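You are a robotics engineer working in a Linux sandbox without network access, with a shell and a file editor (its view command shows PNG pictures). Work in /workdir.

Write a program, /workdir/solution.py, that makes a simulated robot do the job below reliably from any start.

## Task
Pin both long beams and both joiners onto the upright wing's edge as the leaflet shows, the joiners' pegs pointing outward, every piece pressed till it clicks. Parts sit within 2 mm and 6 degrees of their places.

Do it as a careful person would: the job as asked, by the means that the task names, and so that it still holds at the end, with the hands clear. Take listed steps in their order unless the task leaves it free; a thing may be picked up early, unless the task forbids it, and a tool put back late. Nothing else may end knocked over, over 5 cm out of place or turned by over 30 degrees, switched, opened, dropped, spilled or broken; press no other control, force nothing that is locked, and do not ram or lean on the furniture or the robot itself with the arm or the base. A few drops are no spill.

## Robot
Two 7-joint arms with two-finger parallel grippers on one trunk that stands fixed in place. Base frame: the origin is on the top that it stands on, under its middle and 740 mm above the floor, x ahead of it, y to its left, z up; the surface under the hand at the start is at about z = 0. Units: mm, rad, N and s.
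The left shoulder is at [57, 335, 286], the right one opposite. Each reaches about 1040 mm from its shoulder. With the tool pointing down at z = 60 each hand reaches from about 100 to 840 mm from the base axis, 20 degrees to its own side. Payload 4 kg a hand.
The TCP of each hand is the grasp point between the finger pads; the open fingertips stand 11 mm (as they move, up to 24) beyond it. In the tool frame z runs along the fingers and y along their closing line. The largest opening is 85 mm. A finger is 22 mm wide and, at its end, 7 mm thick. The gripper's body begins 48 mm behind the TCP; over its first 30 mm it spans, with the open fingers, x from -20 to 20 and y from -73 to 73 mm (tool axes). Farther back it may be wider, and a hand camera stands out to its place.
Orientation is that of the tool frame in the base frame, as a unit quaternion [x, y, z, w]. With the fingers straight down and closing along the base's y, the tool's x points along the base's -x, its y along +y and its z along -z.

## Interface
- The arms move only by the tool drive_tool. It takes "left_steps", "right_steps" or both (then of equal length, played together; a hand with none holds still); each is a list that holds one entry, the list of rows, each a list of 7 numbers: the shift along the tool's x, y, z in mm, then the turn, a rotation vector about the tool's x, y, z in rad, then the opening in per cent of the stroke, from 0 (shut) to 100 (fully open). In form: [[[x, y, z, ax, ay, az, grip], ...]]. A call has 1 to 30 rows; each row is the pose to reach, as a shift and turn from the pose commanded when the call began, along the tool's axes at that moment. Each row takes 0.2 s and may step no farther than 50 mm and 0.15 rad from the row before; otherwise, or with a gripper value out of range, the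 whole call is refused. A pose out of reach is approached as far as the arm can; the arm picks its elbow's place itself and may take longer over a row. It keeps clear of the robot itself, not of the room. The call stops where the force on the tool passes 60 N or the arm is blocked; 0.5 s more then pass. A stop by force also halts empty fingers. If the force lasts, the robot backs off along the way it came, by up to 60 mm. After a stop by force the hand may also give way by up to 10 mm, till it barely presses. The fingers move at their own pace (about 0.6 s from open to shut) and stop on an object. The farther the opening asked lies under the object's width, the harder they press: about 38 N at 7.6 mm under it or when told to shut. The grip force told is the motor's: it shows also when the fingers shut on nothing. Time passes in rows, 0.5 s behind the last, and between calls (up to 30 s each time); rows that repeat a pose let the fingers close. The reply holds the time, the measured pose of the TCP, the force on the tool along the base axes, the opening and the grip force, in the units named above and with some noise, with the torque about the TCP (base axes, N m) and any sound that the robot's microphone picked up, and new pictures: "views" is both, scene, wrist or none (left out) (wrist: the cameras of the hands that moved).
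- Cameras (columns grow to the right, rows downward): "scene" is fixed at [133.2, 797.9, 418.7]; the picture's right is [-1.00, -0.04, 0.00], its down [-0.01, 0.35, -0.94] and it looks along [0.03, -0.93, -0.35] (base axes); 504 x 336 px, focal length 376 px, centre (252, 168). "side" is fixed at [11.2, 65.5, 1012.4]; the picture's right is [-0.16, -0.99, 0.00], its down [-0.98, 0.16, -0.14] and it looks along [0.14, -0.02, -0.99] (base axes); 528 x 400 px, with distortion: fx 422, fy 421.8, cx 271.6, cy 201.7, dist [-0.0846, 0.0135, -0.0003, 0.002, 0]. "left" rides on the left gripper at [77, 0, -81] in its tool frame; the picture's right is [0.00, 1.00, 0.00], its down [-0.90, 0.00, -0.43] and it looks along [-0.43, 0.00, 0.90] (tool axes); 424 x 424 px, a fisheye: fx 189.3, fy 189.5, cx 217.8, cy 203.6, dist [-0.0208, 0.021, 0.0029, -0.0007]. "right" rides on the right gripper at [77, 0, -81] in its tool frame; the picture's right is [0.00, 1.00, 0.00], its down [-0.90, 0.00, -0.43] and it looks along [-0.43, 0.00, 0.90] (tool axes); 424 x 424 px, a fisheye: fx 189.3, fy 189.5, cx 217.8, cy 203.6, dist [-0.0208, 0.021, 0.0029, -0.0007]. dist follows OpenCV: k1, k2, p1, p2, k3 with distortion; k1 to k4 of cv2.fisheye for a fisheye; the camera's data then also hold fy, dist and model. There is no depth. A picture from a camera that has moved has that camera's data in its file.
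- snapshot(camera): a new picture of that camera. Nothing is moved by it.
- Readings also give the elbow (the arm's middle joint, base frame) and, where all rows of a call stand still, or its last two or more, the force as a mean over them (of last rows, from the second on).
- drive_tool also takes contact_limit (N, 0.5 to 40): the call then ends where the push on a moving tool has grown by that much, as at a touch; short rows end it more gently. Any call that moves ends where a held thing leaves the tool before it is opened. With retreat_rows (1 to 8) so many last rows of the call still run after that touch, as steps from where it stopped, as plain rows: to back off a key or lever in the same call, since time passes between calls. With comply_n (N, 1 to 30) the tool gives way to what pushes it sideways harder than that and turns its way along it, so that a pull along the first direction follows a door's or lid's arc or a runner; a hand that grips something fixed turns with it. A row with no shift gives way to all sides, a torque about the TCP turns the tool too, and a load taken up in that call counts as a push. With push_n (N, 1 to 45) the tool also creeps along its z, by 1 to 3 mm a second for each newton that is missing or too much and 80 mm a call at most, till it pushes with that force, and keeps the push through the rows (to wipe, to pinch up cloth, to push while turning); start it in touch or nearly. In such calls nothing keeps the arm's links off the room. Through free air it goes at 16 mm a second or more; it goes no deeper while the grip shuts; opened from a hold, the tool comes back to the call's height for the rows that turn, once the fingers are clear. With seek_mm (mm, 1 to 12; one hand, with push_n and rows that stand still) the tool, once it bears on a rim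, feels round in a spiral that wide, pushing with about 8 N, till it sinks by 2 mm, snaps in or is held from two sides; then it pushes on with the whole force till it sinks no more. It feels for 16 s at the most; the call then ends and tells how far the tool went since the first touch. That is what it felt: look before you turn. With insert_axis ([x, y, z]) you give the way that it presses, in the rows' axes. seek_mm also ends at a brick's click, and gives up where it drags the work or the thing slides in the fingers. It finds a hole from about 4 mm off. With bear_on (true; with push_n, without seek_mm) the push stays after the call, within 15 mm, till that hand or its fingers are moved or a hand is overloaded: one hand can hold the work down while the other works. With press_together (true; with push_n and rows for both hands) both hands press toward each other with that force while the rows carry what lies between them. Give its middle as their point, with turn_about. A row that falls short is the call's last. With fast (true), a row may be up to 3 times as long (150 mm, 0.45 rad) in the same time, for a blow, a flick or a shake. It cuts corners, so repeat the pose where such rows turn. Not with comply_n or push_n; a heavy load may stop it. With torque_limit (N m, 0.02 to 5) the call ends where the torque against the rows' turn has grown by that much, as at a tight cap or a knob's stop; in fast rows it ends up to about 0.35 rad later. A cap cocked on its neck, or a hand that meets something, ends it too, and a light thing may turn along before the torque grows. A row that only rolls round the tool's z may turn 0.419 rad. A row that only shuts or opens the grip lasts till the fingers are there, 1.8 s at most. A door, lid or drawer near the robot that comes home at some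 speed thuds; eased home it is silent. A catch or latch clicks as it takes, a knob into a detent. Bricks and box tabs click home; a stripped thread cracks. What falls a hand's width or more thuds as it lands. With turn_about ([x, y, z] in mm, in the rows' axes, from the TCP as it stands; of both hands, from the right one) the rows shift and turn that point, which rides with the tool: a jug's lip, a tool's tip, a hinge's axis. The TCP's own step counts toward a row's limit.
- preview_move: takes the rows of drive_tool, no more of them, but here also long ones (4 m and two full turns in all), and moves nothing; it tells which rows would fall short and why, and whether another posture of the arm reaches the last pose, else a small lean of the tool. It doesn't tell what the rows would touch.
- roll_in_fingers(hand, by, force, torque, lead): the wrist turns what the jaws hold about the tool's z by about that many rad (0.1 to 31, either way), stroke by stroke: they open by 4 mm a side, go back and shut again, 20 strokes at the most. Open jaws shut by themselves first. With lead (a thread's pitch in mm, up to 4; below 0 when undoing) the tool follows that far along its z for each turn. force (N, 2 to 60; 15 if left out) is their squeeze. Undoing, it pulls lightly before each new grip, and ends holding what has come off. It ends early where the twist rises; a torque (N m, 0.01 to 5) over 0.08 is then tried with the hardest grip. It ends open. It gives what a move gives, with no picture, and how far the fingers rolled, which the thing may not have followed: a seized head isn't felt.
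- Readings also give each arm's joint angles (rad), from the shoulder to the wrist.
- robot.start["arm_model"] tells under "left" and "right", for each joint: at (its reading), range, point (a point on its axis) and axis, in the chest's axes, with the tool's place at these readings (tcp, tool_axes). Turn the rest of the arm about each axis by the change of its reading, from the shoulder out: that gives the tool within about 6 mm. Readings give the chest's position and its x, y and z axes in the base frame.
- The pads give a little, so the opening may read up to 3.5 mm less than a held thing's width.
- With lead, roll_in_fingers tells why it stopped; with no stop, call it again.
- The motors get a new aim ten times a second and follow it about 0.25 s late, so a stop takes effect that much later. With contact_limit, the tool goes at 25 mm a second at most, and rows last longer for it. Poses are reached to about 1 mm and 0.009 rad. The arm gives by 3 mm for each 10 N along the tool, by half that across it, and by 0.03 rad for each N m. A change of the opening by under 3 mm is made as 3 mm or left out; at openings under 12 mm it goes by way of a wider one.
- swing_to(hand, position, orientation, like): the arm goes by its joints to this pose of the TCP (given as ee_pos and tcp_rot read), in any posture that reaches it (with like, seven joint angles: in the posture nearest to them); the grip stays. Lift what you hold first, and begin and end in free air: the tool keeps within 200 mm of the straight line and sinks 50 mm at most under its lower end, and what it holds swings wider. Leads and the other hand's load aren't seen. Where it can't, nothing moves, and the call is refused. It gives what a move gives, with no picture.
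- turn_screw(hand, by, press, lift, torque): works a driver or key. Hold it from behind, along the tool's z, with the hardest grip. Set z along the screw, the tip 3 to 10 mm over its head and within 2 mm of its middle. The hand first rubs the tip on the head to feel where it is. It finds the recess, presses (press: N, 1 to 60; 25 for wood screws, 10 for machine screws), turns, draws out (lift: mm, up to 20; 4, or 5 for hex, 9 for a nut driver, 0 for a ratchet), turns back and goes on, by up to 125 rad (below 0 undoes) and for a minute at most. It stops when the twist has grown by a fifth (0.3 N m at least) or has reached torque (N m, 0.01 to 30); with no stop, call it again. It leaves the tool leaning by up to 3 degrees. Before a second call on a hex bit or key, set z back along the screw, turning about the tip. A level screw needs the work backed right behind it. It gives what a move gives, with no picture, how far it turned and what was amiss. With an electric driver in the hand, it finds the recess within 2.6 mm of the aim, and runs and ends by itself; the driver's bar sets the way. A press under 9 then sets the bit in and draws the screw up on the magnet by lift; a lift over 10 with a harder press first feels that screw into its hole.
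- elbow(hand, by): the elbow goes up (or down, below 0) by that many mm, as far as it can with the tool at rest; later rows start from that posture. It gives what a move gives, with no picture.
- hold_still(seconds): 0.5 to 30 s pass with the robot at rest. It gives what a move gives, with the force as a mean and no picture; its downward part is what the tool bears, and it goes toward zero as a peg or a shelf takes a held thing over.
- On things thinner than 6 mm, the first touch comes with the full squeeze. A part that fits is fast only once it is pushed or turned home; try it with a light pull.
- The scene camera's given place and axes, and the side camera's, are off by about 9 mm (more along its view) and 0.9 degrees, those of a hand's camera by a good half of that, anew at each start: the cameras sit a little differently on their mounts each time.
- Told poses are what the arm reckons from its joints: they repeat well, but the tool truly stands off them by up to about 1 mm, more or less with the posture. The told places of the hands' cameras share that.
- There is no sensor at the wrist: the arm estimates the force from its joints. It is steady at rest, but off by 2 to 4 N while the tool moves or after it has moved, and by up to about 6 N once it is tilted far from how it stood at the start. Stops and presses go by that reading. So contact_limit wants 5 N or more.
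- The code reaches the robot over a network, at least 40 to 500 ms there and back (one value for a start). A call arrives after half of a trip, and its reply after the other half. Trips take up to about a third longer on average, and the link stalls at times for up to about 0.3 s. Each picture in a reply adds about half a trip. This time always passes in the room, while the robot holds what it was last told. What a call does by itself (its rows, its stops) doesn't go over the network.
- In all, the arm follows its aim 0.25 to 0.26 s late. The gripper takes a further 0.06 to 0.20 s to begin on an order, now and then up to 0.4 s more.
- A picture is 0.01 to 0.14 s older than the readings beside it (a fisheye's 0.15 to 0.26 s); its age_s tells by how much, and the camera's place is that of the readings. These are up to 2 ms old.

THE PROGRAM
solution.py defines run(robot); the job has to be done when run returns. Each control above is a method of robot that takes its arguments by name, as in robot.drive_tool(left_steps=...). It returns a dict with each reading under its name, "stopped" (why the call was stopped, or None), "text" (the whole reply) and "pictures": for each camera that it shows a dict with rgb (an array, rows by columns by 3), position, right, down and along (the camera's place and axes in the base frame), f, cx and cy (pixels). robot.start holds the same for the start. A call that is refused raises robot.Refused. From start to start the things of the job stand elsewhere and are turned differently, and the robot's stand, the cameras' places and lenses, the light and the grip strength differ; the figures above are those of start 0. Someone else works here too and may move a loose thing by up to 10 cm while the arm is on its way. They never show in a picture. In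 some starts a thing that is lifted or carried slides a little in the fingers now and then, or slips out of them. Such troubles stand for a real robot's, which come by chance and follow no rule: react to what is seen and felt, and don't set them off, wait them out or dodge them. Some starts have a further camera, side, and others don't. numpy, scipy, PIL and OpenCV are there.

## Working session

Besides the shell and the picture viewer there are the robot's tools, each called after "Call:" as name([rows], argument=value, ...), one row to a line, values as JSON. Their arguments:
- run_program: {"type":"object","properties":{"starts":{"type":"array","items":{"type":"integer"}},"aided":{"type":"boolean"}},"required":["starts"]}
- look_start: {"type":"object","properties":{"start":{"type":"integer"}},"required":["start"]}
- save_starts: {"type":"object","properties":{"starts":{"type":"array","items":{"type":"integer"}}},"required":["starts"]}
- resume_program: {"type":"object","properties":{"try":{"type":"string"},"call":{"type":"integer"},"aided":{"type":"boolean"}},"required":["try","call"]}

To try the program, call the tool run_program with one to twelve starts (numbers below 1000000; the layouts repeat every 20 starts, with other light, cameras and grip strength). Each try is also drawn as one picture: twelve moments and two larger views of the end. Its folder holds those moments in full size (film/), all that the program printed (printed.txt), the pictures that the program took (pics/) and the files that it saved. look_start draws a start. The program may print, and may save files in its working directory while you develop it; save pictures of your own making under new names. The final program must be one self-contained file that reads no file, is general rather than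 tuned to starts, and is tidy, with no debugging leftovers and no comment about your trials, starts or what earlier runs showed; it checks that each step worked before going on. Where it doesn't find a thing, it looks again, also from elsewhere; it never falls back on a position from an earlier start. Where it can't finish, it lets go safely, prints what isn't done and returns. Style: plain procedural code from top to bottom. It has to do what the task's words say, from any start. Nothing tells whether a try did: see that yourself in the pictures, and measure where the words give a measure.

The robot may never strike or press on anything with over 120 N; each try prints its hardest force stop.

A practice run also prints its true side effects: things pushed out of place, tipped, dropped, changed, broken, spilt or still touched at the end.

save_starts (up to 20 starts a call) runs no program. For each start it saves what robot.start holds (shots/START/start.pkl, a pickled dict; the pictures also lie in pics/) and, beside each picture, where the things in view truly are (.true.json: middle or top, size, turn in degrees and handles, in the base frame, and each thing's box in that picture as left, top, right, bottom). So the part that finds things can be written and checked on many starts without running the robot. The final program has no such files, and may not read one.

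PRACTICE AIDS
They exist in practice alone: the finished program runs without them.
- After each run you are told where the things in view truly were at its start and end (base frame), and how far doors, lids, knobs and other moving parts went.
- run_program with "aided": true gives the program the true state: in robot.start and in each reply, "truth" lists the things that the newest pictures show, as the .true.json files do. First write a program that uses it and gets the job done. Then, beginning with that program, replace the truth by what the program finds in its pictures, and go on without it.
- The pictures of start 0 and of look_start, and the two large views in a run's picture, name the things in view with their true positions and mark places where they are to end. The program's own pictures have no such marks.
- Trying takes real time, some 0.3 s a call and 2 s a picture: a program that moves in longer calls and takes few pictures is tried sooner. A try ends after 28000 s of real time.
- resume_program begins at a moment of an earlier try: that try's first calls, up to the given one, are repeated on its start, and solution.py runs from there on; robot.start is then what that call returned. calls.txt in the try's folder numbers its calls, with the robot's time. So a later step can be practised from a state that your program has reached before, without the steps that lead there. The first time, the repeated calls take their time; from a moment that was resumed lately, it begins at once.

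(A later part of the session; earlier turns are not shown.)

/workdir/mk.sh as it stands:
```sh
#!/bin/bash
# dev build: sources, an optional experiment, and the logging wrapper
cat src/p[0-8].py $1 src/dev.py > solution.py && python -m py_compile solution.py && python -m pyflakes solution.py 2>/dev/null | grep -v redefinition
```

```bash
cd /workdir && cat src/p4.py src/p5.py
```

```text
# ---------------------------------------------------------------- seeing pins

LENGTH = {'long': 24., 'short': 16.}
STANDS_OUT = {'long': 11., 'short': 6.}      # of the right hand's fingers
RADIUS = 2.4


def pin_shade(view, distance):
    """Two pictures in one: how much each pixel stands out from the ground as a pin would, and how blue it is."""
    rgb = view['rgb'].astype(np.float32)
    span = 2 * int(5.5 * view['f'] / distance) + 3
    around = cv2.morphologyEx(cv2.GaussianBlur(rgb[..., 0] + 5, (0, 0), 0.8), cv2.MORPH_CLOSE,
                              cv2.getStructuringElement(cv2.MORPH_ELLIPSE, (span, span)))
    blue = blueness(rgb)
    return np.dstack([np.maximum(1 - (rgb[..., 0] + 5) / around, np.minimum(1.5 * blue - 0.3, 0.75)), blue])


def spot_pins(view):
    """What may be pins lying within sight: for each its contrast, its kind and its rough place."""
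    shade = pin_shade(view, view['p'][2])
    P = on_level(view, PIXELS, 5.)
    area = np.abs(np.cross(np.gradient(P, axis=0), np.gradient(P, axis=1))[..., 2])
    sight = view['clear'] & (np.linalg.norm(P - view['p'], axis=-1) < 1.45 * view['p'][2])
    spots = []
    for kind, coloured in (('long', shade[..., 1] > 0.4), ('short', shade[..., 1] <= 0.25)):
        count, labels = cv2.connectedComponents(((shade[..., 0] > 0.42) & coloured & sight).astype(np.uint8))
        for label in range(1, count):
            blob = labels == label
            if 25 < area[blob].sum() < 400:
                middle = P[blob].mean(0)
                if in_sight(view['p'], on_level(view, PIXELS[blob].mean(0), 11.)):
                    spots.append((np.percentile(shade[blob][:, 0], 75), kind, middle))
    return spots


def correlation(a, b):
    return np.mean((a - a.mean()) * (b - b.mean())) / (a.std() * b.std() + 1e-6)


def beside_axis(view, d, middle, axis):
    """For rays d from the camera: how far they pass beside the axis, where along it, and the cosine between them."""
    normal = np.cross(d, axis)
    sine2 = (normal ** 2).sum(-1)
    offset = view['p'] - middle
    return normal @ offset / np.sqrt(sine2), (offset @ axis - (d @ offset) * (d @ axis)) / sine2, d @ axis


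def fit_cylinder(views, shades, length, middle, axis, firmness):
    """Fits the outline of a pin, starting from this middle and axis, which weigh as much as `firmness` says.

    Gives the middle, the axis and the correlation with the pictures."""
    patches = []
    for view, shade in zip(views, shades):
        d = rays(view, PIXELS)
        across, along, _ = beside_axis(view, d, middle, axis)
        inside = (np.abs(across) < 6) & (np.abs(along) < length / 2 + 4) & view['clear']
        inside[inside] = in_sight(view['p'], on_level(view, PIXELS[inside], max(middle[2] + 1, 6)))
        patches.append((view, d[inside], shade[inside]))
    if sum(len(d) for _, d, _ in patches) < 100 * len(views):
        return middle, axis, 0.

    def drawn(x):
        outlines = []
        for view, d, _ in patches:
            across, along, cosine = beside_axis(view, d, middle + x[:3], unit(axis + x[3:] / 10))
            end = (length / 2 - np.abs(along)) * np.sqrt(np.maximum(1 - cosine ** 2, 0)) + np.abs(cosine) * np.sqrt(np.maximum(RADIUS ** 2 - across ** 2, 0))
            outlines.append(expit((RADIUS - np.abs(across)) / 0.35) * expit(end / 0.35))
        return np.concatenate(outlines)

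    seen = np.concatenate([shade for _, _, shade in patches])
    x = least_squares(lambda x: np.r_[drawn(x) - seen, x * firmness], np.zeros(6), loss='soft_l1', f_scale=0.25).x
    return middle + x[:3], unit(axis + x[3:] / 10), correlation(drawn(x), seen)


def pin_cover(shade, kind):
    """How much of each pixel a pin of this kind covers."""
    colour = np.clip((shade[..., 1] + 0.2) / 0.4 if kind == 'long' else (0.7 - shade[..., 1]) / 0.4, 0, 1)
    return np.clip((shade[..., 0] - 0.1) / 0.65, 0, 1) * colour


def fit_pin(views, kind, near):
    """The pin of this kind that lies near that place: its middle, its axis and how well it fits."""
    covers = [pin_cover(pin_shade(view, np.linalg.norm(view['p'] - near)), kind) for view in views]
    marked = [dict(view, rgb=np.dstack([cover] * 3)) for view, cover in zip(views, covers)]
    middle, yaw, _ = match(marked, lambda m: m[..., 0], bar(LENGTH[kind], 4.8, 3), (15, 6), near, 9, np.arange(0, 180, 10), 0.5)
    axis = heading(yaw)
    for _ in range(2):
        middle, axis, score = fit_cylinder(views, covers, LENGTH[kind], middle, axis, 0.02)
    return middle, axis, score


def collar_side(view, middle, axis):
    """By how many mm the long pin's outline bulges more on the side that the axis points to than on the other."""
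    cover = np.clip(blueness(view['rgb'].astype(np.float32)) / 0.5, 0, 1)
    for _ in range(2):
        middle, axis, score = fit_cylinder([view], [cover], 24., middle, axis, 0.5)
    along, across = np.arange(-80, 81) * 0.1, np.arange(91) * 0.05
    outline = 0.
    for outward in np.array([[1], [-1]]) * unit(np.cross(axis, view['p'] - middle)):
        red = resample(view, middle + along[:, None, None] * axis + across[:, None] * outward, np.log(view['rgb'][..., 0] + np.float32(40)))
        slope = np.maximum(np.gradient(cv2.GaussianBlur(red, (0, 0), 1.5), axis=1), 0)
        edge = 36 + np.median(slope, 0)[36:66].argmax()
        band = slope[:, edge - 10:edge + 22] ** 2 + 1e-9
        outline = outline + band @ across[:32] / band.sum(1)
    bell = lambda at, size: np.exp(-0.5 * ((along - at) / size) ** 2) / size / np.sqrt(2 * np.pi) / 10
    bulge = lambda at: max(outline @ (bell(at + d, 0.4) - bell(at + d, 1.3)) for d in (-0.6, -0.3, 0, 0.3, 0.6))
    return np.clip(bulge(4) - bulge(-4), -0.25, 0.25) * (score > 0.8)


# ---------------------------------------------------------------- looking over the table

def find_wing(views):
    """Finds the leaflet and the wing, the latter roughly in these views and then closely."""
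    S['place']['leaflet'] = match(views, blueness, leaflet_foot, (250, 20), np.array([430, 0, 8.]), (130, 260), about(-90, 45, 1.5), 3.)[:2]
    for attempt in range(3):
        middle, yaw, _ = match(views, blueness, bar(183, 9, 10), (102, 15), np.array([240, 0, WING_TOP]), (150, 250), about(-90, 45, 2), 1.5)
        S['place']['wing'] = middle - 4 * heading(yaw), yaw
        close = [look_at('left', middle + along * heading(yaw), (0, 0, 115), side=yaw) for along in (-48, 40)]
        close = [view for view in close if view]
        if close:
            middle, yaw, score = match(close, darkness, hole_row(WING_HOLES, 8.5, range(7)), (73, 4), S['place']['wing'][0], (8, 12), about(yaw, 3, 0.25), 0.25)
            dbg('wing', middle, yaw, score)
            if score > 0.5:
                S['place']['wing'] = middle, yaw
                return
        del S['place']['wing']
        views = [view for view, _ in zip(overviews('left', [np.array([250., 100 * attempt - 50, 0])]), range(4))]
    raise Trouble('the wing is not to be found')


def find_pin_tray(views):
    """Finds the pin tray in these views, near its last place or else near the first camera."""
    if 'pin tray' in S['place']:
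        middle, yaw = S['place']['pin tray']
        middle, yaw, score = match(views, darkness, rack_holes, (61, 29), middle, 8, about(yaw, 4, 0.5), 0.5)
    if 'pin tray' not in S['place'] or score < 0.6:
        middle, yaw, score = match(views, darkness, rack_holes, (61, 29), views[0]['p'] * [1, 1, 0] + 19 * UP, 130, about(-90, 180, 3), 1.)
    if score > 0.6:
        S['place']['pin tray'] = match(views, darkness, rack_holes, (61, 29), middle, 1.5, about(yaw, 2, 0.2), 0.2)[:2]
    dbg('tray', S['place'].get('pin tray'), score)


def footprint(kind, middle, axis):
    """Points under a pin, just above what it lies on."""
    return np.r_[middle[:2], ground(middle) + 1] + np.linspace(-0.5, 0.5, 13)[:, None] * LENGTH[kind] * axis * [1, 1, 0]


def measure_pin(hand, kind, near):
    """Looks closely at a pin from three sides. Gives its middle and axis, or None if there is no such pin."""
    near, S['loose'] = near * [1, 1, 0] + 5 * UP, []
    for attempt in range(2):
        views = [look_at(hand, near, offset, opening=12) for offset in ((-20, -28, 132), (36, 0, 132), (-20, 28, 132))]
        views = [view for view in views if view]
        if len(views) < 2:
            return None
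        middle, axis, score = fit_pin(views, kind, near)
        dbg('pin', kind, middle.round(1), axis.round(2), round(score, 2), [t[1:] for t in truth('pin', -9) if np.linalg.norm(t[1] - middle) < 6])
        if score > 0.72 and -2 < middle[2] < 50:
            break
        again = [place for _, sort, place in spot_pins(views[-1]) if sort == kind and 3 < np.linalg.norm(place - near) < 110]
        if attempt or not again:
            return None
        near = min(again, key=lambda place: np.linalg.norm(place - near))
    floor = ground(middle)
    gap = clearance(footprint(kind, middle, axis)).min()
    if abs(axis[2]) < (0.45 if gap > 3 else 0.3 if gap > -0.7 else 0.13) and abs(middle[2] - floor - 2.8) < 2.5:
        middle, axis = np.r_[middle[:2], floor + 2.8], unit(axis * [1, 1, 0])
    others = [(sort, *fit_pin(views, sort, place)) for _, sort, place in spot_pins(views[1]) if 5 < np.linalg.norm(place - middle) < 45]
    S['loose'] = [((at, azimuth(along)), [(0, 0, LENGTH[sort] / 2, 2.6, at[2] + 3)]) for sort, at, along, score in others
                  if score > 0.85 and np.linalg.norm(at - middle) > 4.5]
    if floor == 5:      # in the tray: keeps the fingers from reaching over its rim
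        S['loose'].append((S['place']['pin tray'], AROUND_TRAY))
    return middle, axis


def toward_long_end(hand, middle, axis):
    """The axis of a long pin, pointing from the collar to the farther end."""
    evidence = 0.
    for count, side in enumerate(azimuth(axis) + np.array([90, 70, -90, -70, 40])):
        view = look_at(hand, middle, (29, 0, 44), -45, side if count != 1 else azimuth(S['aim'][hand][1][:, 0]) + 20)
        if view:
            evidence += collar_side(view, middle, axis)
            dbg('collar', round(evidence, 3), np.linalg.norm(view['p'] - middle).round())
        if count and abs(evidence) > 0.3:
            break
    return -axis if evidence > 0 else axis


# ---------------------------------------------------------------- gripping pins

def risks(kind, middle, axis, R, places, opening):
    """For a grip at each of these places: how likely it is to meet something or to miss the pin."""
    length, slant = LENGTH[kind], abs(axis @ R[:, 1])
    spread = length * slant + 2 * RADIUS * np.sqrt(max(0, 1 - slant ** 2))
    gap = clearance(places[:, None] + finger_points(opening, spread * (slant > 0.93)) @ R.T - 0.3 * UP).min(1)
    pin = (middle + np.array([-1, 0, 1])[:, None] * axis * (length / 2 if slant > 0.2 else length / 2 - 7.2) - places[:, None]) @ R
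    cover = np.minimum(11 - np.abs(pin[..., 0]), 2 * (TIP - 0.6 - pin[..., 2])).min(1)
    play = (opening - spread) / 2 - np.abs(pin[:, 1, 1])
    return np.exp(-np.clip([gap - 9 * (gap < -0.2), play, cover], -9, 9) / 0.6)


def end_grips(kind, middle, axes):
    """Upright grips that take in the collar and leave one end standing out for the other hand."""
    for axis in axes:
        R = facing(azimuth(axis))
        p = (middle - axis * (11 + STANDS_OUT[kind] - LENGTH[kind] / 2)) * [1, 1, 0] + (ground(middle) + TIP + 0.4) * UP
        places = p + np.array([0, 0.7, -0.7, 1.4, -1.4])[:, None] * R[:, 1]
        risk = risks(kind, middle, axis, R, places, 12.)[:2].sum(0) + 9 * (abs(axis[2]) > 0.1)
        yield risk.min(), places[risk.argmin()], R, 12.


def any_grips(kind, middle, axis, pitch):
    """The best grips for each heading of the hand at this pitch, across the pin, on its ends or aslant."""
    sides = [*(azimuth(axis) + np.arange(0, 180, 10)), *(S['place'].get('pin tray', (0, 0))[1] + np.array([0, 90]))]
    for side in sides + [side + 180 for side in sides]:
        R = facing(side, pitch)
        slant = abs(axis @ R[:, 1])
        spread = LENGTH[kind] * slant + 2 * RADIUS * np.sqrt(max(0, 1 - slant ** 2))
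        corner = R @ [-11 * np.sign(pitch), 0, TIP]
        reach = np.arange(-18, 18.5, 1.) if pitch == 0 else np.arange(-16, 16.5, 2.)
        places = np.array([middle * [1, 1, 0] + (floor + 0.4) * UP - corner + x * heading(side) + y * R[:, 1]
                           for floor in (0, 5, 9, 14, 19, 38) if middle[2] - 9 < floor < middle[2] - 1 for x in reach for y in (0, 1, -1)])
        for opening in (spread + 6.5, spread + 3.5) if len(places) else ():
            risk = risks(kind, middle, axis, R, places, opening).sum(0)
            awkward = 0.1 * slant + 1.2 * slant ** 2 * (1 - slant ** 2) + abs(pitch) / 400
            yield risk.min() + awkward, places[risk.argmin()], R, opening


def usable(hand, grips, worst, failed):
    """Those of the grips that the arm can take, the safest first. Grips like the failed ones count as risky."""
    grips = [(risk + sum(np.exp(20 * (abs(R[:, 1] @ Q[:, 1]) - 1)) for Q in failed), p, R, opening) for risk, p, R, opening in grips]
    for risk, p, R, opening in sorted(grips, key=lambda grip: grip[0]):
        if risk < worst and is_free(body_points(opening), p, R, 6) and all(posture(hand, p + UP * z, R) is not None for z in (0, 50)):
            dbg('grip risk %.2f side %.0f pitch %.0f open %.0f' % (risk, azimuth(R[:, 0]), np.degrees(np.arcsin(R[2, 0])), opening), p.round(1))
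            yield p, R, opening


def loose_grips(hand, kind, middle, axis, failed, allowed):
    grips = []
    for pitches, worst in (((0,), 0.2), ((20, -20), 0.35), ((40, -40), allowed)):
        grips += [grip for pitch in pitches for grip in any_grips(kind, middle, axis, pitch)]
        yield from usable(hand, grips, worst, failed)


def approach(hand, grips):
    """Goes to just above the first of these grips that it can get to, and gives that one."""
    for p, R, opening in islice(grips, 5):
        if go(hand, p + 28 * UP, R, opening) and travel(hand, p + 16 * UP, R):
            return p, R
    return None


def lower(hand, depth, step=1.5, limit=6):
    """Lowers the tool by this much or until it touches. Tells whether it touched."""
    return not shift(hand, -depth * UP, step=step, rest=0, contact_limit=limit)


def feel_down(hand, p, R):
    """From 16 mm above p, feels for the surface under it and stays just clear of that. Tells whether the way was free."""
    wait(0.5)
    touched = lower(hand, 12, 4) or lower(hand, 9)
    height = pose(hand)[0][2]
    dbg('touch', touched, (pose(hand)[0] - p).round(1))
    if height > p[2] + 1.3:
        return False
    move(hand, np.r_[p[:2], max(height + 0.4, p[2] - 2)], R)
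    return True


def grip_at(hand, kind, p, R):
    """Shuts the fingers just above the surface under a grip, and lifts if they hold a pin alone."""
    if feel_down(hand, p, R):
        if clearance(p + finger_points(width(hand), 0) @ R.T, loose=False).min() < -0.2:
            set_fingers(hand, LENGTH[kind] - 3.5)       # a grip on the ends, past a wall that must not be pinched
            if width(hand) > LENGTH[kind] - 1.8:
                set_fingers(hand, 0)
        else:
            set_fingers(hand, 0)
        if holds(hand) and not (3.8 < width(hand) < 7.2 or 10.6 < width(hand) < LENGTH[kind] + 1.5):
            dbg('odd width', width(hand))
            set_fingers(hand, width(hand) + 3)
    move(hand, p + 32 * UP, R, step=8)
    retake_aim(hand)
    dbg('width', width(hand))
    return holds(hand)


def sweeps(kind, middle, axis):
    """Ways to push a cornered pin to where the fingers have room, with the side or the edge of the shut fingertips."""
    under, fingers, yaw = footprint(kind, middle, axis), finger_points(0, 0), S['place'].get('pin tray', (0, 0))[1]
    spans = np.array([np.outer(np.arange(-12, 13, 6), heading(yaw + turned)) for turned in (0, 90)])
    ahead, heights = np.arange(2, 31, 2.), np.arange(0.4, 4.5, 0.5)
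    for side in yaw + np.arange(0, 360, 15):
        d, across = heading(side), heading(side + 90)
        track = under[6] + ahead[:, None] * d
        blocked = np.logical_or.accumulate(clearance(track, loose=False) < min(4, clearance(under[6], loose=False) - 0.3))
        cramped = 13 - np.minimum(clearance(track[:, None, None] + spans, loose=False).min(2).max(1), 13)
        outcome = cramped / 5 + ahead / 100 + 99 * (blocked | (ahead < 10))
        for R in facing(side), facing(side, -20):
            for aside in (0, -3, 3, -6, 6):
                faced = np.abs((under - middle) @ across - aside) < 9
                edge = under[6] - UP + (((under - middle) @ d)[faced].min() - 4) * d + aside * across
                starts = edge - R @ [11, 0, TIP] + heights[:, None] * UP
                landing = np.exp(-np.maximum(clearance(starts[:, None] + fingers @ R.T - 0.3 * UP).min(1), -9) / 0.6) + (heights / 3.5) ** 2
                p = starts[landing.argmin()]
                passing = np.minimum.accumulate(clearance(p + ahead[:, None, None] * d + fingers @ R.T - 0.3 * UP, loose=False).min(1))
                risk = landing.min() + np.exp(-np.maximum(passing, -9) / 0.6) + outcome + abs(aside) / 30 + abs(R[2, 0]) / 3
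                yield risk.min(), p, R, ahead[risk.argmin()] * d


def sweep(hand, kind, middle, axis, tried):
    """Pushes a cornered pin out, if possible not the way tried before. Gives the push."""
    plans = [(risk + sum(np.exp(8 * (unit(push) @ unit(other) - 1)) for other in tried), p, R, push) for risk, p, R, push in sweeps(kind, middle, axis)]
    for risk, p, R, push in sorted(plans, key=lambda plan: plan[0]):
        if risk < 5 and approach(hand, usable(hand, [(0, p, R, 0.), (0, p, R * [-1, -1, 1], 0.)], 1, [])):
            dbg('sweep %.2f' % risk, p.round(1), push.round(1))
            if feel_down(hand, p, S['aim'][hand][1]):
                shift(hand, push, step=1.5, contact_limit=6)
            shift(hand, 30 * UP, step=6)
            retake_aim(hand)
            return push
    return None


def lay_down(hand, taker, pitch=0., roll=0., above=1.2):
    """Lays what the hand holds on a bare part of the table, where and as the taking hand can grip it. Gives that place."""
    here, side = pose(hand)[0], azimuth(pose(hand)[1][:, 0])
    spots = np.array([(x, y, 1.) for x in range(120, 480, 15) for y in range(-420, 421, 15)])
    shoulder = S['arm'][taker]['point'][1]
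    merit = np.minimum(np.minimum(clearance(spots), clearance(spots + 85 * UP) - 60), 60)
    merit -= 0.04 * np.linalg.norm(spots - here, axis=1) + 99 * (np.abs(np.linalg.norm((spots - shoulder)[:, :2], axis=1) - 510) > 125)
    for place in S['seen']:
        merit -= np.maximum(0, 50 - np.linalg.norm(spots - place, axis=1))
    if 'beam tray' in S['place']:
        merit -= np.maximum(0, 230 - np.linalg.norm(spots - S['place']['beam tray'][0], axis=1))
    for spot in spots[np.argsort(-merit)[:300:3]]:
        for turned in side + np.array(sorted(range(-160, 181, 20), key=abs)):
            R = facing(turned, pitch, roll)
            p = spot - R @ [0, 0, TIP] + UP * (11 * abs(R[2, 0]) + 11 * abs(R[2, 1]) - 1)
            crosswise = abs(np.sin(np.radians(turned + 90 * (width(hand) > 10) - azimuth(spot - shoulder))))
            if (crosswise > 0.5 and is_free(hand_points(hand, 20), p + 9 * UP, R, 6) and posture(hand, p, R) is not None
                    and go(hand, p + 40 * UP, R)):
                wait(0.5)
                if not lower(hand, 20, 5):
                    lower(hand, 27)
                move(hand, np.r_[p[:2], pose(hand)[0][2] + above])
                set_fingers(hand, width(hand) + 6)
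                move(hand, p + 50 * UP, step=8)
                retake_aim(hand)
                S['load'][hand], S['laid'] = NO_LOAD, spot
                dbg('laid', spot)
                return spot
    raise Trouble('there is no room to lay a part down')


def take_pin(kind, near):
    """Takes the pin lying there by the end that is to go in, first moving it to where that can be done."""
    failed, pushes, boldness = [], [], 0
    for attempt in range(12):
        pin = measure_pin('right', kind, near)
        if pin is None:
            break
        near, axis = pin
        axes = [axis, -axis]
        if kind == 'long' and any(usable('right', end_grips(kind, near, axes), 0.3, failed)):
            axes = [toward_long_end('right', near, axis)]
        final = approach('right', usable('right', end_grips(kind, near, axes), 0.3, failed))
        grip = final or approach('right', loose_grips('right', kind, near, axis, failed, 1.5 + boldness))
        if grip is None:
            push = sweep('right', kind, near, axis, pushes)
            if push is None and boldness > 20:
                break
            if push is None:
                boldness = 30
            else:
                near, pushes, boldness = near + 0.7 * push, pushes + [push], boldness + 0.6
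        S['loose'] = []
        if grip is None or not grip_at('right', kind, *grip):
            failed = failed + [grip[1]] if grip else []
            if 'pin tray' in S['place']:
                find_pin_tray([look_at('right', S['place']['pin tray'][0], (0, 0, 150), opening=12) or look('right')])
        elif final and (kind == 'short' or width('right') > 5.4):
            return True
        else:
            along = grip[1].T @ axis
            pitch = np.degrees(np.arctan(along[2] / along[0]) if abs(axis[2]) > 0.2 and abs(along[1]) < 0.5 else np.arcsin(grip[1][2, 0]))
            near, failed = lay_down('right', 'right', np.clip(pitch, -40, 40)), []
    return False


def fetch_pin(kind):
    """Looks for a pin of this kind until the right hand has one."""
    call('right')
    wing = S['place']['wing']
    middle = S['place']['pin tray'][0] if 'pin tray' in S['place'] else wing[0] - 240 * heading(wing[1])
    tried = []
    for view in overviews('right', [middle + offset for offset in ([0, 0, 0], [70, -50, 0], [-50, -50, 0], [20, 70, 0])], 12):
        if np.linalg.norm((view['p'] - middle)[:2]) < 5 or 'pin tray' not in S['place']:
            find_pin_tray([view])
        spots = sorted(spot_pins(view), key=lambda spot: -spot[0])
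        S['seen'] = [place for _, _, place in spots]
        for contrast, sort, place in spots:
            if sort == kind and contrast > 0.52 - 0.06 * (S['attempt'] % 2) and all(np.linalg.norm(place - other) > 8 for other in tried):
                tried.append(place)
                if take_pin(kind, place):
                    return
                break
    raise Trouble('no %s pin is to be found' % kind)
```

```bash
cd /workdir && cat src/p6.py src/p7.py src/p8.py src/dev.py; cat lg.sh; cat tmp/gs.py
```

```text
# ---------------------------------------------------------------- passing a pin from hand to hand

def meeting_poses():
    """The right hand's pose, the left hand's axes, and its places at the right fingertips and before the right camera."""
    R = frame([-0.35, 0.707, -0.61], np.array([0.35, 0.707, 0.61]))
    Q = frame(-R[:, 0], -R[:, 1])
    for z in (75, 110, 150, 200, 280):
        for x, y in ((260, 220), (240, 260), (240, 180), (230, 300)):
            p = np.array([x, y, z]) - R @ [11, 0, 21.3]
            meet, show = p + R @ [11 + TIP, 0, 21.3], p + R @ (S['eye']['right'] + [TIP, 0, 75])
            if all(is_free(hand_points(hand, 20), at, axes, 12) and posture(hand, at, axes) is not None
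                   for hand, axes, at in (('right', R, p), ('left', Q, meet), ('left', Q, show))):
                return p, R, Q, meet, show
    raise Trouble('there is no room to pass a pin')


def pass_pin():
    """Gives the pin from the right hand to the left one, which feels its way up to the right fingers."""
    p, R, Q, meet, show = meeting_poses()
    if not (go('right', p, R) and swing('left', posture('left', show + 160 * UP, Q)) and travel('left', show, Q, 14)
            and travel('left', meet - 25 * Q[:, 2], Q) and travel('left', meet - 14 * Q[:, 2], Q)):
        raise Trouble('the hands cannot get together')
    wait(0.5)
    move('left', meet + 8 * Q[:, 2], Q, step=2, rest=0, contact_limit=5)
    dbg('meet', ((pose('left')[0] - meet) @ Q).round(1))
    shift('left', -0.6 * Q[:, 2])
    set_fingers('left', 0)
    dbg('both', width('left'), width('right'))
    set_fingers('right' if 4 < width('left') < 7 else 'left', 14)
    move('left', meet - 25 * Q[:, 2], Q, step=8)
    if not (travel('left', show, Q) and holds('left')):
        raise Trouble('the left hand does not get the pin')


def finger_end(a, b):
    beyond = np.hypot(np.maximum(a + 5, 0), np.maximum(np.abs(b) - 6, 0)) - 5
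    return beyond < 0, (a > -14) & (np.abs(beyond) < 2.6) & (np.abs(b) > 4.5)


def pin_end(a, b):
    return (a < 0) & (np.abs(b) < RADIUS), (a > -8) & (a < 4) & (np.abs(b) < 6)


def pin_in_hand(kind):
    """Sees with the right camera how the left hand holds the pin: its tip and axis in the tool's axes."""
    views = []
    for aside in (-6, 12):
        shift('left', aside * S['aim']['left'][1][:, 0])
        view = look('right')
        p, R = pose('left')
        views.append(seen_from(view, p, R[:, [2, 0, 1]] * [1, -1, -1]))
    finger, _, fit = match(views, coolness, finger_end, (14, 14), np.array([TIP, 0, 6]), (1.5, 3), [0.], 0.1)
    tip, yaw, score = match(views, coolness, pin_end, (8, 6), finger * [1, 1, 0] + [LENGTH[kind] - 7, 0, 0], 10, about(0, 30, 3), 0.2)
    tip, yaw, score = match(views, coolness, pin_end, (8, 6), tip, 1, about(yaw, 3, 0.5), 0.1)
    dbg('in hand', (finger - [TIP, 0, 0]).round(1)[:2], round(fit, 2), (tip - finger).round(1)[:2], yaw, round(score, 2), width('left'))
    out, aside = (tip - finger)[:2]
    if not (holds('left') and score > 0.7 and out > 8.3 and abs(yaw) < 15):
        raise Trouble('the pin sits badly in the left hand')
    return np.array([-aside, 0, TIP + out]), np.array([-heading(yaw)[1], 0, heading(yaw)[0]])


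# ---------------------------------------------------------------- beams and joiners

DEPTH = 6.5                 # the fingertips reach this far down the sides of a beam or joiner
LEVELS = (20., 12.5, 8.)    # the height of its top on the ribs of its tray, on the tray's floor and on the table
LOOKS = {                   # as it stands and on its side: the shade, the pattern, its size, its depth under the top
    ('beam', True): (darkness, beam_top, (72, 4), 0), ('beam', False): (paleness, bar(119, 7.8, 4), (64, 8), 1),
    ('joiner', True): (redness, joiner_top, (15, 6), 2), ('joiner', False): (redness, joiner_side, (15, 6), 3)}


def match_part(kind, views, near, reach, yaws, res, levels=LEVELS, stances=(True, False)):
    """The best fit of a beam or joiner: the middle of its top, its yaw, the score, and whether its holes point up."""
    fits = []
    for upright in stances:
        shade, pattern, size, below = LOOKS[kind, upright]
        for z in levels:
            middle, yaw, score = match(views, shade, pattern, size, np.r_[near[:2], z - below], reach, yaws, res)
            fits.append((middle + below * UP, yaw, score, upright))
    dbg('fits', [round(float(fit[2]), 2) for fit in fits])
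    return max(fits, key=lambda fit: fit[2])


def take_part(hand, kind, near, yaw, along):
    """Measures the beam or joiner lying there and takes it, `along` mm from its middle. Tells whether the hand has it.

    One that lies on its side, or that only the right hand reaches, is laid down anew."""
    views = [look_at(hand, np.r_[near[:2], LEVELS[0]], (0, aside, 115), side=yaw, opening=16) for aside in (-18, 18)]
    if None in views:
        return False
    middle, yaw, score, upright = match_part(kind, views, near, 20, about(yaw, 16, 1), 0.5)
    middle, yaw, score, upright = match_part(kind, views, middle, 1, about(yaw, 2, 0.2), 0.1, [middle[2]], [upright])
    dbg(kind, middle.round(1), round(yaw, 1), round(score, 2), upright, [t for t in truth(kind, 0) if np.linalg.norm(t[1] - middle) < 12])
    if kind == 'joiner' and not upright:        # by its ends, near the fingers' rear corners
        sides, centre, along, opening = (yaw + 90, yaw - 90), middle + 4.2 * heading(yaw), 7.5, 23.
    else:
        sides, centre, along, opening = (yaw, yaw + 180), middle, along * upright, 16.
    grips = [(0, centre + along * heading(side) + (TIP - DEPTH) * UP, facing(side), opening) for side in sides]
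    grip = score > 0.6 and approach(hand, usable(hand, grips, 1, []))
    if not grip:
        return False
    if middle[2] == LEVELS[0] and kind == 'beam':
        S['place'].setdefault('beam tray', (middle, yaw))
    p, R = grip
    S['peg'] = round(R[:, 0] @ heading(yaw))      # whether a joiner's peg points along the tool's x or against it
    S['load'][hand] = np.outer(np.linspace(-60, 60, 13) - along if kind == 'beam' else [-12, 12], [1, 0, 0]) + [0, 0, TIP + 2]
    wait(0.5)
    if lower(hand, 16, 3):
        move(hand, np.r_[p[:2], pose(hand)[0][2] + 1])
    if pose(hand)[0][2] < p[2] + 4:
        wait(0.5)
        set_fingers(hand, 0)
        if abs(width(hand) - (opening - 8)) > 1.6:
            set_fingers(hand, opening)
    move(hand, p + 30 * UP, R, step=8)
    retake_aim(hand)
    dbg('width', width(hand))
    if holds(hand) and not upright and kind == 'joiner':
        lay_down(hand, 'left', pitch=58)
    elif holds(hand) and not upright:
        lay_down(hand, 'left', roll=40, above=8 + 5 * (S['attempt'] % 4))
    elif holds(hand) and hand == 'right':
        lay_down(hand, 'left')
    return holds(hand)


def fetch_part(kind, along):
    """Looks for a beam or joiner until the left hand has one."""
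    wing = S['place']['wing']
    middle = wing[0] + 260 * heading(wing[1])
    first = [middle + offset for offset in ([20, 0, 0], [20, 50, 0], [70, 0, 0])]
    yaws = about(-90, 90, 1.5) if kind == 'beam' else about(-90, 180, 10)
    for hand in HANDS:
        call(hand)
        for view in overviews(hand, first, 16):
            stances = (True, False) if S['attempt'] else (True,)
            place, yaw, score, _ = match_part(kind, [uncovered(view)], view['p'], 130, yaws, 1., stances=stances)
            dbg('rough', place.round(1), yaw, round(score, 2))
            S['laid'] = None
            if score > 0.5 and take_part(hand, kind, place, yaw, along):
                return
            if S['laid'] is not None:
                raise Trouble('the %s does not come to lie right' % kind)
        if not S['attempt']:
            break
    raise Trouble('no %s is to be found' % kind)


# ---------------------------------------------------------------- the work on the wing's edge

def hole(k, level=0):
    """The mouth of hole k on the wing's edge, or of the same hole so many beams higher."""
    middle, yaw = S['place']['wing']
    return middle + (k - 8.5) * PITCH * heading(yaw) + level * PITCH * UP


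def holes_of(*kinds):
    """The holes where the pieces of these kinds have been set."""
    return [k for _, kind, k, _ in S['done'] if kind in kinds]


def measure_edge():
    """Measures where the edge stands now, by the holes of the wing or of the topmost beam."""
    call('left')
    level = len(holes_of('beam'))
    k = holes_of('beam')[-1] if level else 8.5
    pattern = beam_top if level else hole_row([k for k in WING_HOLES if k not in holes_of('long', 'short')], 8.5, range(7))
    for higher in (0, 0, 50, 0):
        before, yaw = hole(k, level), S['place']['wing'][1]
        views = [look_at('left', hole(k + more, level), (0, 0, 146 + higher), side=yaw) for more in (5, -5)]
        if None in views:
            break
        near = match(views, darkness, pattern, (73, 4), before, 5, about(yaw, 2, 0.5), 0.5)
        far = match(views, darkness, pattern, (73, 4), before, 110, about(yaw, 20, 1), 0.5)
        middle, yaw, score = far if far[2] > near[2] + 0.05 else near
        middle, yaw, score = match(views, darkness, pattern, (73, 4), middle, 1, about(yaw, 0.8, 0.1), 0.1)
        dbg('edge', (middle - before).round(1), (middle - (k - 8.5) * PITCH * heading(yaw)).round(1), round(yaw, 1), round(score, 2), round(near[2], 2), round(far[2], 2))
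        if score > 0.42:
            S['place']['wing'] = middle - (k - 8.5) * PITCH * heading(yaw) - level * PITCH * UP, yaw
            if np.linalg.norm(middle - before) < 6:
                return
    raise Trouble('the edge of the wing is not to be found')


SEARCH = [(0, 0), (0.9, 0), (-0.9, 0), (0, 0.8), (0, -0.8), (1.8, 0), (-1.8, 0), (0.9, 0.8), (-0.9, -0.8), (0.9, -0.8), (-0.9, 0.8)]


def put_on(p, R, free, most):
    """Brings what the left hand holds home to the pose p, the last `free` mm in its hole or on its pins.

    It presses with up to `most` N, only once the part has gone in, and until it clicks."""
    clicks, rim = S['clicks'], p[2] + PITCH - 0.3
    for offset in SEARCH:
        above = p + R[:, :2] @ offset + (free + 4) * UP
        if not ((offset != (0, 0) or go('left', above + 12 * UP, R)) and travel('left', above, R) and holds('left')):
            break
        wait(1.)
        lower('left', free + 4)
        height = pose('left')[0][2]
        dbg('down', offset, (pose('left')[0] - p).round(1), force('left'), width('left'))
        for _ in range(24 if height < rim - 1.3 else 0):
            if S['clicks'] > clicks or force('left')[2] > most or not holds('left'):
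                break
            shift('left', -0.8 * UP)
        dbg('pushed', (S['aim']['left'][0] - p).round(1)[2], (pose('left')[0] - p).round(1), force('left'), width('left'))
        if S['clicks'] > clicks:
            return
        deep = pose('left')[0][2] < p[2] + 2
        rim = max(rim, min(height, p[2] + PITCH + 2))
        move('left', above, R, step=6)
        if deep:
            break
    raise Trouble('a part does not click')


def let_go():
    """Takes the pressure off, opens the left hand and lifts it clear."""
    here = pose('left')[0]
    move('left', np.r_[S['aim']['left'][0][:2], here[2] - 0.5])
    set_fingers('left', width('left') + 8)
    move('left', here + 30 * UP, step=8)
    retake_aim('left')


def set_pin(kind, k, level):
    """Presses a pin into hole k over so many beams."""
    fetch_pin(kind)
    pass_pin()
    tip, axis = pin_in_hand(kind)
    S['load']['left'] = tip[None]
    measure_edge()
    R = facing(S['place']['wing'][1]) @ frame(axis, np.array([1., 0, 0])).T
    put_on(hole(k, level - 1) - R @ tip, R, 8, 18)


def set_beam(kind, k, level):
    """Presses a beam onto the pins with its middle over hole k, the lower one held between its first two pins."""
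    gripped = k if level else k - 3
    measure_edge()
    fetch_part(kind, (gripped - k) * PITCH)
    put_on(hole(gripped, level + 1) + (TIP - DEPTH) * UP, facing(S['place']['wing'][1]), 16 - 8 * level, 30)


def set_joiner(kind, k, level):
    """Presses a joiner onto the pin in hole k, its peg pointing away from the wing's middle."""
    measure_edge()
    fetch_part(kind, 0)
    R = facing(S['place']['wing'][1] + 90 - 90 * np.sign(k - 8.5) * S['peg'])
    put_on(hole(k, level + 1) + (TIP - DEPTH) * UP, R, 16 - 8 * level, 24)


# ---------------------------------------------------------------- the job

LEAFLET = [     # each piece: its name, its kind, its hole counted from the wing's left end, the beams under it
    ('the left long pin', 'long', 0, 0),
    ('the right long pin', 'long', 17, 0),
    ('the short pin left of the notch', 'short', 6, 0),
    ('the short pin right of the notch', 'short', 11, 0),
    ('the lower beam', 'beam', 7, 0),
    ('the right joiner', 'joiner', 17, 0),
    ('the left short pin in the lower beam', 'short', 3, 1),
    ('the right short pin in the lower beam', 'short', 14, 1),
    ('the upper beam', 'beam', 10, 1),
    ('the left joiner', 'joiner', 0, 1)]
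SETTERS = {'long': set_pin, 'short': set_pin, 'beam': set_beam, 'joiner': set_joiner}


def get_ready():
    """Measures both hand cameras and finds the wing."""
    for hand in HANDS:
        move(hand, np.r_[pose(hand)[0][:2], 400])
    if not (swing('right', PARK) and swing('left', READY + [0, 0, 0, 0, 0, 0, 1.5])):
        raise Trouble('the arms cannot get ready')
    find_wing(calibrate('left'))
    call('right')
    calibrate('right')


def empty_hands(kind):
    """Lays a part of this kind down if a hand still holds one."""
    S['loose'] = []
    if holds('left') and holds('right'):
        set_fingers('left', 14)
    for hand in filter(holds, HANDS):
        call(hand)
        lay_down(hand, 'right' if kind in LENGTH else 'left', 35 * (kind in LENGTH and hand == 'left'))


def fit(kind, k, level):
    """Sets one piece, beginning anew when something goes wrong, until it has clicked."""
    clicks = S['clicks']
    for S['attempt'] in range(10):
        try:
            empty_hands(kind)
            SETTERS[kind](kind, k, level)
        except Trouble as trouble:
            reason = trouble
            dbg('TROUBLE', trouble)
        if S['clicks'] > clicks:
            return let_go()
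    raise reason


def run(robot):
    begin(robot)
    try:
        get_ready()
        for piece in LEAFLET:
            ck('===== %s' % piece[0])
            fit(*piece[1:])
            S['done'].append(piece)
        print('All ten pieces have clicked home.')
    except (Trouble, robot.Refused) as trouble:
        print('Stopped, since %s. Not done: %s.' % (trouble, ', '.join(piece[0] for piece in LEAFLET[len(S['done']):])))
    try:
        if 'wing' in S['place']:
            empty_hands(LEAFLET[min(len(S['done']), 9)][1])
            for hand in HANDS:
                step_aside(hand)
    except (Trouble, robot.Refused) as trouble:
        print('The hands are not clear, since %s.' % trouble)


import pickle as _pk, builtins as _bi, traceback as _tb
def dbg(*a):
    with open('log.txt', 'a') as f: _bi.print(*a, file=f)
def print(*a):
    dbg('##', *a); _bi.print(*a)
class _Proxy:
    def __init__(s, r): s._r = r; s.start = r.start; s.Refused = r.Refused; s.rec = []; s.n = 0
    def __getattr__(s, name):
        def call(**kw):
            try: rep = getattr(s._r, name)(**kw)
            except s._r.Refused as e:
                s.rec.append((name, kw, str(e))); dbg(len(s.rec), name, 'REFUSED', str(e)[:200]); raise
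            s.rec.append((name, kw, rep))
            if name == 'snapshot':
                dbg(len(s.rec), 'snap', kw['camera'])
                for h in HANDS:
                    p, R = pose(h)
                    for t in rep.get('truth', []):
                        d = R.T @ (t['centre'] - p)
                        if holds(h) and np.linalg.norm(d - [0, 0, TIP]) < (40 if 'beam' in t['name'] else 20) and t['size'][0] < 125:
                            dbg('held', h[0], t['name'], d.round(1), t['yaw'], t['tilt'])
                return rep
            if name == 'preview_move': return rep
            h = kw.get('hand') or ('left' if 'left_steps' in kw else 'right')
            tx = [l for l in rep['text'].split('\n') if not l.startswith(('left_', 'right_', 'chest', 'time', 'left joints', 'right joints'))]
            rows = kw.get(h + '_steps', [[]])[0]
            opt = {k: v for k, v in kw.items() if k in ('push_n', 'seek_mm', 'contact_limit', 'comply_n')}
            dbg(len(s.rec), name[:2] + h[0].upper(), '%.0f' % rep['time'], len(rows), rep[h + '_ee_pos'], 'F', rep[h + '_wrist_force'], 'w', rep[h + '_gripper_width'],
                'q', np.round(rep[h + '_joint angles'], 1).tolist() if len(rows) > 6 or name != 'drive_tool' else '', opt or '', '|'.join(t[:140] for t in tx))
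            return rep
        return call
_run = run
def run(robot):
    p = _Proxy(robot)
    try: _run(p)
    except Exception:
        dbg(_tb.format_exc()); raise
    finally: _pk.dump((dict(robot.start), p.rec), open('rec.pkl', 'wb'))
def ck(name):
    r = S['robot']; n = len(r.rec) + S.get('n0', 0)
    _pk.dump(({k: v for k, v in S.items() if k not in ('robot', 'pics', 'collars', 'views')}, n), open('ck_%d.pkl' % n, 'wb'))
    dbg('CK', name, n)
def restore(robot, run, n):
    d, n = _pk.load(open('/workdir/runs/%s/ck_%d.pkl' % (run, n), 'rb'))
    S.clear(); S.update(d); S.update(robot=robot, n0=n, pics=[])
def truth(name='', above=60):
    return [(t['name'], t['centre'], t['yaw'], t['tilt']) for t in S.get('truth', []) if name in t['name'] and t['centre'][2] > above and 'leaflet' not in t['name']]
def dbg_truth(reply): S['truth'] = reply.get('truth', [])
#!/bin/bash
# notes of a run, each with the number of the call before it
awk '/^[0-9]+ (dr|sw|ho|el|snap)/{n=$1; if ($0 ~ /short by|REFUSED|stopped by|blocked|heard|left the/) {l=$0; sub(/ F \[.*\] w/," w",l); sub(/q \[[^]]*\]/,"",l); print substr(l,1,170)}; next}{print n": "$0}' runs/$1/log.txt | sed "s/np.float64//g; s/  */ /g; s/\.0\b//g; s/'long pin', /L/g; s/'short pin', /S/g; s/'long beam', /B/g; s/'joiner', /J/g; s/, /,/g"
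import sys,re,glob,numpy as np
# one line per grip or sweep attempt that was not plain sailing
N=lambda s:[float(x) for x in re.findall(r'-?\d+\.?\d*(?:e-?\d+)?',s.replace('float64',''))]
for f in sorted(g for a in sys.argv[1:] for g in glob.glob(f'runs/{a}*/log.txt')):
    print(f.split('/')[1]); tray=None; cur=None; n=0; last=None; ok=0
    def flush():
        global cur,ok
        if cur:
            if 'risk 0.0' in cur and 'odd' not in cur and 'sweep' not in cur and re.search(r'=> [56]\.',cur) and 'blocked' not in cur: ok+=1
            else: print('  ',cur)
        cur=None
    for l in open(f):
        m=re.match(r'(\d+) (dr|sw|ho|snap)',l)
        if m: n=int(m[1]); continue
        if l.startswith('tray ('):
            v=N(l); t=(np.array(v[:2]),v[3])
            if tray and (np.linalg.norm(t[0]-tray[0])>2.5 or abs((t[1]-tray[1]+90)%180-90)>2): flush(); print('      tray moved',(t[0]-tray[0]).round(),round(t[1]-tray[1]))
            tray=t
        elif l.startswith('pin '):
            flush(); v=N(l); c,s=np.cos(np.radians(tray[1])),np.sin(np.radians(tray[1])); d=np.array(v[:2])-tray[0]
            if v[6]>0.72: cur='%d %s (%.0f,%.0f,%.1f) %.0f° z%.1f'%(n,l.split()[1][0],d@[c,s],d@[-s,c],v[2],(np.degrees(np.arctan2(v[4],v[3]))-tray[1])%180,v[5]); base=cur
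        elif cur and l.startswith('grip risk'):
            v=N(l); cur=base+' risk %.2f side %.0f p%.0f o%.0f z%.0f'%(v[0],(v[1]-tray[1])%180,v[2],v[3],v[-1]-24.7)
        elif cur and l.startswith('sweep'): cur+=' '+l.split('[')[0]+'%.0fmm'%np.linalg.norm(N(l)[4:6])
        elif cur and l.startswith('touch'): cur+=' t%.1f'%N(l)[-1]
        elif cur and l.startswith('odd'): cur+=' odd %.1f'%N(l)[0]
        elif cur and l.startswith('width'): cur+=' => %.1f'%N(l)[0]; flush()
    flush(); print('   plain:',ok)
```

```bash
cd /workdir && ./mk.sh; wc -l solution.py; ls runs | tail -5
```

```text
1443 solution.py
033_start3
033_start4
033_start7
033_start9
034_start15
```

Call:
run_program(starts=[7,9,18,2,10,11], aided=true)

```text
start 7: the program ran to its end; ended at 2370 s after 1353 calls; force stops 0; side effects: none; picture: runs/035_start7/film.png
truly, at the start (base frame, mm): long pin middle [265.0, 322.0, 8.0], turned -25.0 degrees; long pin middle [260.0, 276.0, 8.0], turned 108.0 degrees; short pin middle [152.0, 361.0, 3.0], turned -68.0 degrees; long beam middle [227.0, -210.0, 16.0], turned -90.0 degrees; long beam middle [267.0, -210.0, 16.0], turned -90.0 degrees; joiner middle [190.0, -176.0, 16.0], turned -90.0 degrees; joiner middle [190.0, -246.0, 16.0], turned -90.0 degrees; wing leaflet middle [516.0, 39.0, 133.0], turned -85.0 degrees; upright wing middle [200.0, 40.0, 58.0], turned -90.0 degrees; slotted holder middle [200.0, 40.0, 19.0], turned -90.0 degrees
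truly, at the end (base frame, mm): long beam middle [200.0, 32.0, 114.0], turned -90.0 degrees; long beam middle [200.0, 56.0, 106.0], turned -90.0 degrees; joiner middle [200.0, 116.0, 114.0], turned 90.0 degrees
All ten pieces have clicked home.

start 9: the program ran to its end; ended at 3263 s after 1739 calls; force stops 0; side effects: none; picture: runs/035_start9/film.png
truly, at the start (base frame, mm): long pin middle [289.0, 287.0, 3.0], turned 52.0 degrees; long pin middle [203.0, 274.0, 3.0], turned 146.0 degrees; short pin middle [222.0, 219.0, 8.0], turned -110.0 degrees; short pin middle [245.0, 89.0, 3.0], turned 133.0 degrees; short pin middle [273.0, 241.0, 8.0], turned 138.0 degrees; long beam middle [277.0, -310.0, 16.0], turned -90.0 degrees; long beam middle [317.0, -310.0, 16.0], turned -90.0 degrees; joiner middle [240.0, -276.0, 16.0], turned -90.0 degrees; wing leaflet middle [515.0, -104.0, 133.0], turned -101.0 degrees; upright wing middle [250.0, -60.0, 58.0], turned -90.0 degrees; slotted holder middle [250.0, -60.0, 19.0], turned -90.0 degrees; pin tray middle [270.0, 180.0, 10.0], turned -90.0 degrees; beam tray middle [280.0, -310.0, 7.0], turned -90.0 degrees
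truly, at the end (base frame, mm): long beam middle [288.0, -325.0, 9.0], turned -148.0 degrees; long beam middle [250.0, -44.0, 106.0], turned -90.0 degrees; joiner middle [117.0, -139.0, 4.0], turned -131.0 degrees; beam tray middle [269.0, -319.0, 7.0], turned -91.0 degrees
Stopped, since a part does not click. Not done: the right joiner, the left short pin in the lower beam, the right short pin in the lower beam, the upper beam, the left joiner.

start 18: the program ran to its end; ended at 1772 s after 1036 calls; force stops 0; side effects: none; picture: runs/035_start18/film.png
truly, at the start (base frame, mm): long pin middle [179.0, 97.0, 8.0], turned 48.0 degrees; long pin middle [190.0, 210.0, 8.0], turned -57.0 degrees; short pin middle [185.0, 136.0, 8.0], turned -64.0 degrees; short pin middle [243.0, 59.0, 3.0], turned -91.0 degrees; long beam middle [227.0, -360.0, 16.0], turned -90.0 degrees; long beam middle [267.0, -360.0, 16.0], turned -90.0 degrees; joiner middle [190.0, -326.0, 16.0], turned -90.0 degrees; joiner middle [190.0, -396.0, 16.0], turned -90.0 degrees; wing leaflet middle [474.0, -177.0, 133.0], turned -77.0 degrees; beam tray middle [230.0, -360.0, 7.0], turned -90.0 degrees; upright wing middle [200.0, -110.0, 58.0], turned -90.0 degrees; slotted holder middle [200.0, -110.0, 19.0], turned -90.0 degrees
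truly, at the end (base frame, mm): long pin middle [200.0, -38.0, 106.0], turned -164.0 degrees; long pin middle [226.0, -4.0, 20.0], turned 3.0 degrees; short pin middle [358.0, 160.0, 3.0], turned 100.0 degrees; short pin middle [243.0, 59.0, 3.0], turned -91.0 degrees; long beam middle [227.0, -360.0, 16.0], turned -90.0 degrees; long beam middle [267.0, -360.0, 16.0], turned -90.0 degrees; beam tray middle [230.0, -360.0, 7.0], turned -90.0 degrees
Stopped, since no long pin is to be found. Not done: the right long pin, the short pin left of the notch, the short pin right of the notch, the lower beam, the right joiner, the left short pin in the lower beam, the right short pin in the lower beam, the upper beam, the left joiner.

start 2: the program ran to its end; ended at 2836 s after 1389 calls; force stops 10, the hardest at 86 N; side effects: wing is still touched; wing joiner0 is still touched; picture: runs/035_start2/film.png
truly, at the start (base frame, mm): long pin middle [234.0, 75.0, 3.0], turned -52.0 degrees; long pin middle [268.0, 208.0, 8.0], turned 30.0 degrees; short pin middle [184.0, 294.0, 3.0], turned 4.0 degrees; short pin middle [230.0, 216.0, 8.0], turned 25.0 degrees; short pin middle [254.0, 249.0, 8.0], turned 103.0 degrees; short pin middle [162.0, 88.0, 3.0], turned 138.0 degrees; long beam middle [227.0, -310.0, 16.0], turned -90.0 degrees; long beam middle [267.0, -310.0, 16.0], turned -90.0 degrees; joiner middle [190.0, -276.0, 16.0], turned -90.0 degrees; joiner middle [190.0, -346.0, 16.0], turned -90.0 degrees; wing leaflet middle [462.0, -38.0, 133.0], turned -83.0 degrees; upright wing middle [200.0, -60.0, 58.0], turned -90.0 degrees; pin tray middle [220.0, 180.0, 10.0], turned -90.0 degrees; slotted holder middle [200.0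, -60.0, 19.0], turned -90.0 degrees; beam tray middle [230.0, -310.0, 7.0], turned -90.0 degrees
truly, at the end (base frame, mm): long pin middle [484.0, 445.0, 92.0], turned 19.0 degrees; long beam middle [227.0, -310.0, 16.0], turned -90.0 degrees; long beam middle [485.0, 389.0, 92.0], turned -89.0 degrees; joiner middle [488.0, 304.0, 93.0], turned -70.0 degrees; upright wing middle [488.0, 373.0, 44.0], turned -89.0 degrees; pin tray middle [220.0, 181.0, 10.0], turned -90.0 degrees; wing leaflet middle [462.0, -38.0, 133.0], turned -83.0 degrees
Stopped, since the left arm keeps meeting something. Not done: the right joiner, the left short pin in the lower beam, the right short pin in the lower beam, the upper beam, the left joiner.
The hands are not clear, since the left arm keeps meeting something.

start 10: the program ran to its end; ended at 1381 s after 804 calls; force stops 0; side effects: none; picture: runs/035_start10/film.png
truly, at the start (base frame, mm): long pin middle [181.0, 281.0, 8.0], turned 180.0 degrees; long pin middle [148.0, 309.0, 3.0], turned 169.0 degrees; long beam middle [226.0, -210.0, 16.0], turned -90.0 degrees; long beam middle [266.0, -210.0, 16.0], turned -90.0 degrees; joiner middle [190.0, -176.0, 16.0], turned -90.0 degrees; joiner middle [190.0, -246.0, 16.0], turned -90.0 degrees; wing leaflet middle [487.0, 94.0, 133.0], turned -73.0 degrees; upright wing middle [200.0, 40.0, 58.0], turned -90.0 degrees; slotted holder middle [200.0, 40.0, 19.0], turned -90.0 degrees; pin tray middle [223.0, 270.0, 10.0], turned -92.0 degrees; beam tray middle [230.0, -210.0, 7.0], turned -90.0 degrees
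truly, at the end (base frame, mm): long beam middle [200.0, 56.0, 106.0], turned -90.0 degrees; long beam middle [200.0, 32.0, 114.0], turned -90.0 degrees; joiner middle [200.0, 116.0, 114.0], turned 90.0 degrees
All ten pieces have clicked home.

start 11: the program ran to its end; ended at 3450 s after 1844 calls; force stops 0; side effects: none; picture: runs/035_start11/film.png
truly, at the start (base frame, mm): long pin middle [134.0, 194.0, 3.0], turned 47.0 degrees; long pin middle [283.0, 199.0, 3.0], turned -168.0 degrees; short pin middle [167.0, 121.0, 12.0], turned 51.0 degrees; long beam middle [227.0, -360.0, 16.0], turned -90.0 degrees; long beam middle [267.0, -360.0, 16.0], turned -90.0 degrees; joiner middle [190.0, -326.0, 16.0], turned -90.0 degrees; joiner middle [190.0, -396.0, 16.0], turned -90.0 degrees; wing leaflet middle [480.0, -106.0, 133.0], turned -105.0 degrees; upright wing middle [200.0, -110.0, 58.0], turned -90.0 degrees; beam tray middle [230.0, -360.0, 7.0], turned -90.0 degrees; pin tray middle [225.0, 132.0, 10.0], turned -84.0 degrees; slotted holder middle [200.0, -110.0, 19.0], turned -90.0 degrees
truly, at the end (base frame, mm): long pin middle [200.0, -174.0, 105.0], turned 73.0 degrees; short pin middle [245.0, 233.0, 3.0], turned 106.0 degrees; long beam middle [200.0, -94.0, 106.0], turned -90.0 degrees; long beam middle [266.0, -360.0, 16.0], turned -90.0 degrees; joiner middle [465.0, 251.0, 4.0], turned -92.0 degrees; beam tray middle [230.0, -360.0, 7.0], turned -90.0 degrees
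Stopped, since a part does not click. Not done: the right joiner, the left short pin in the lower beam, the right short pin in the lower beam, the upper beam, the left joiner.
```

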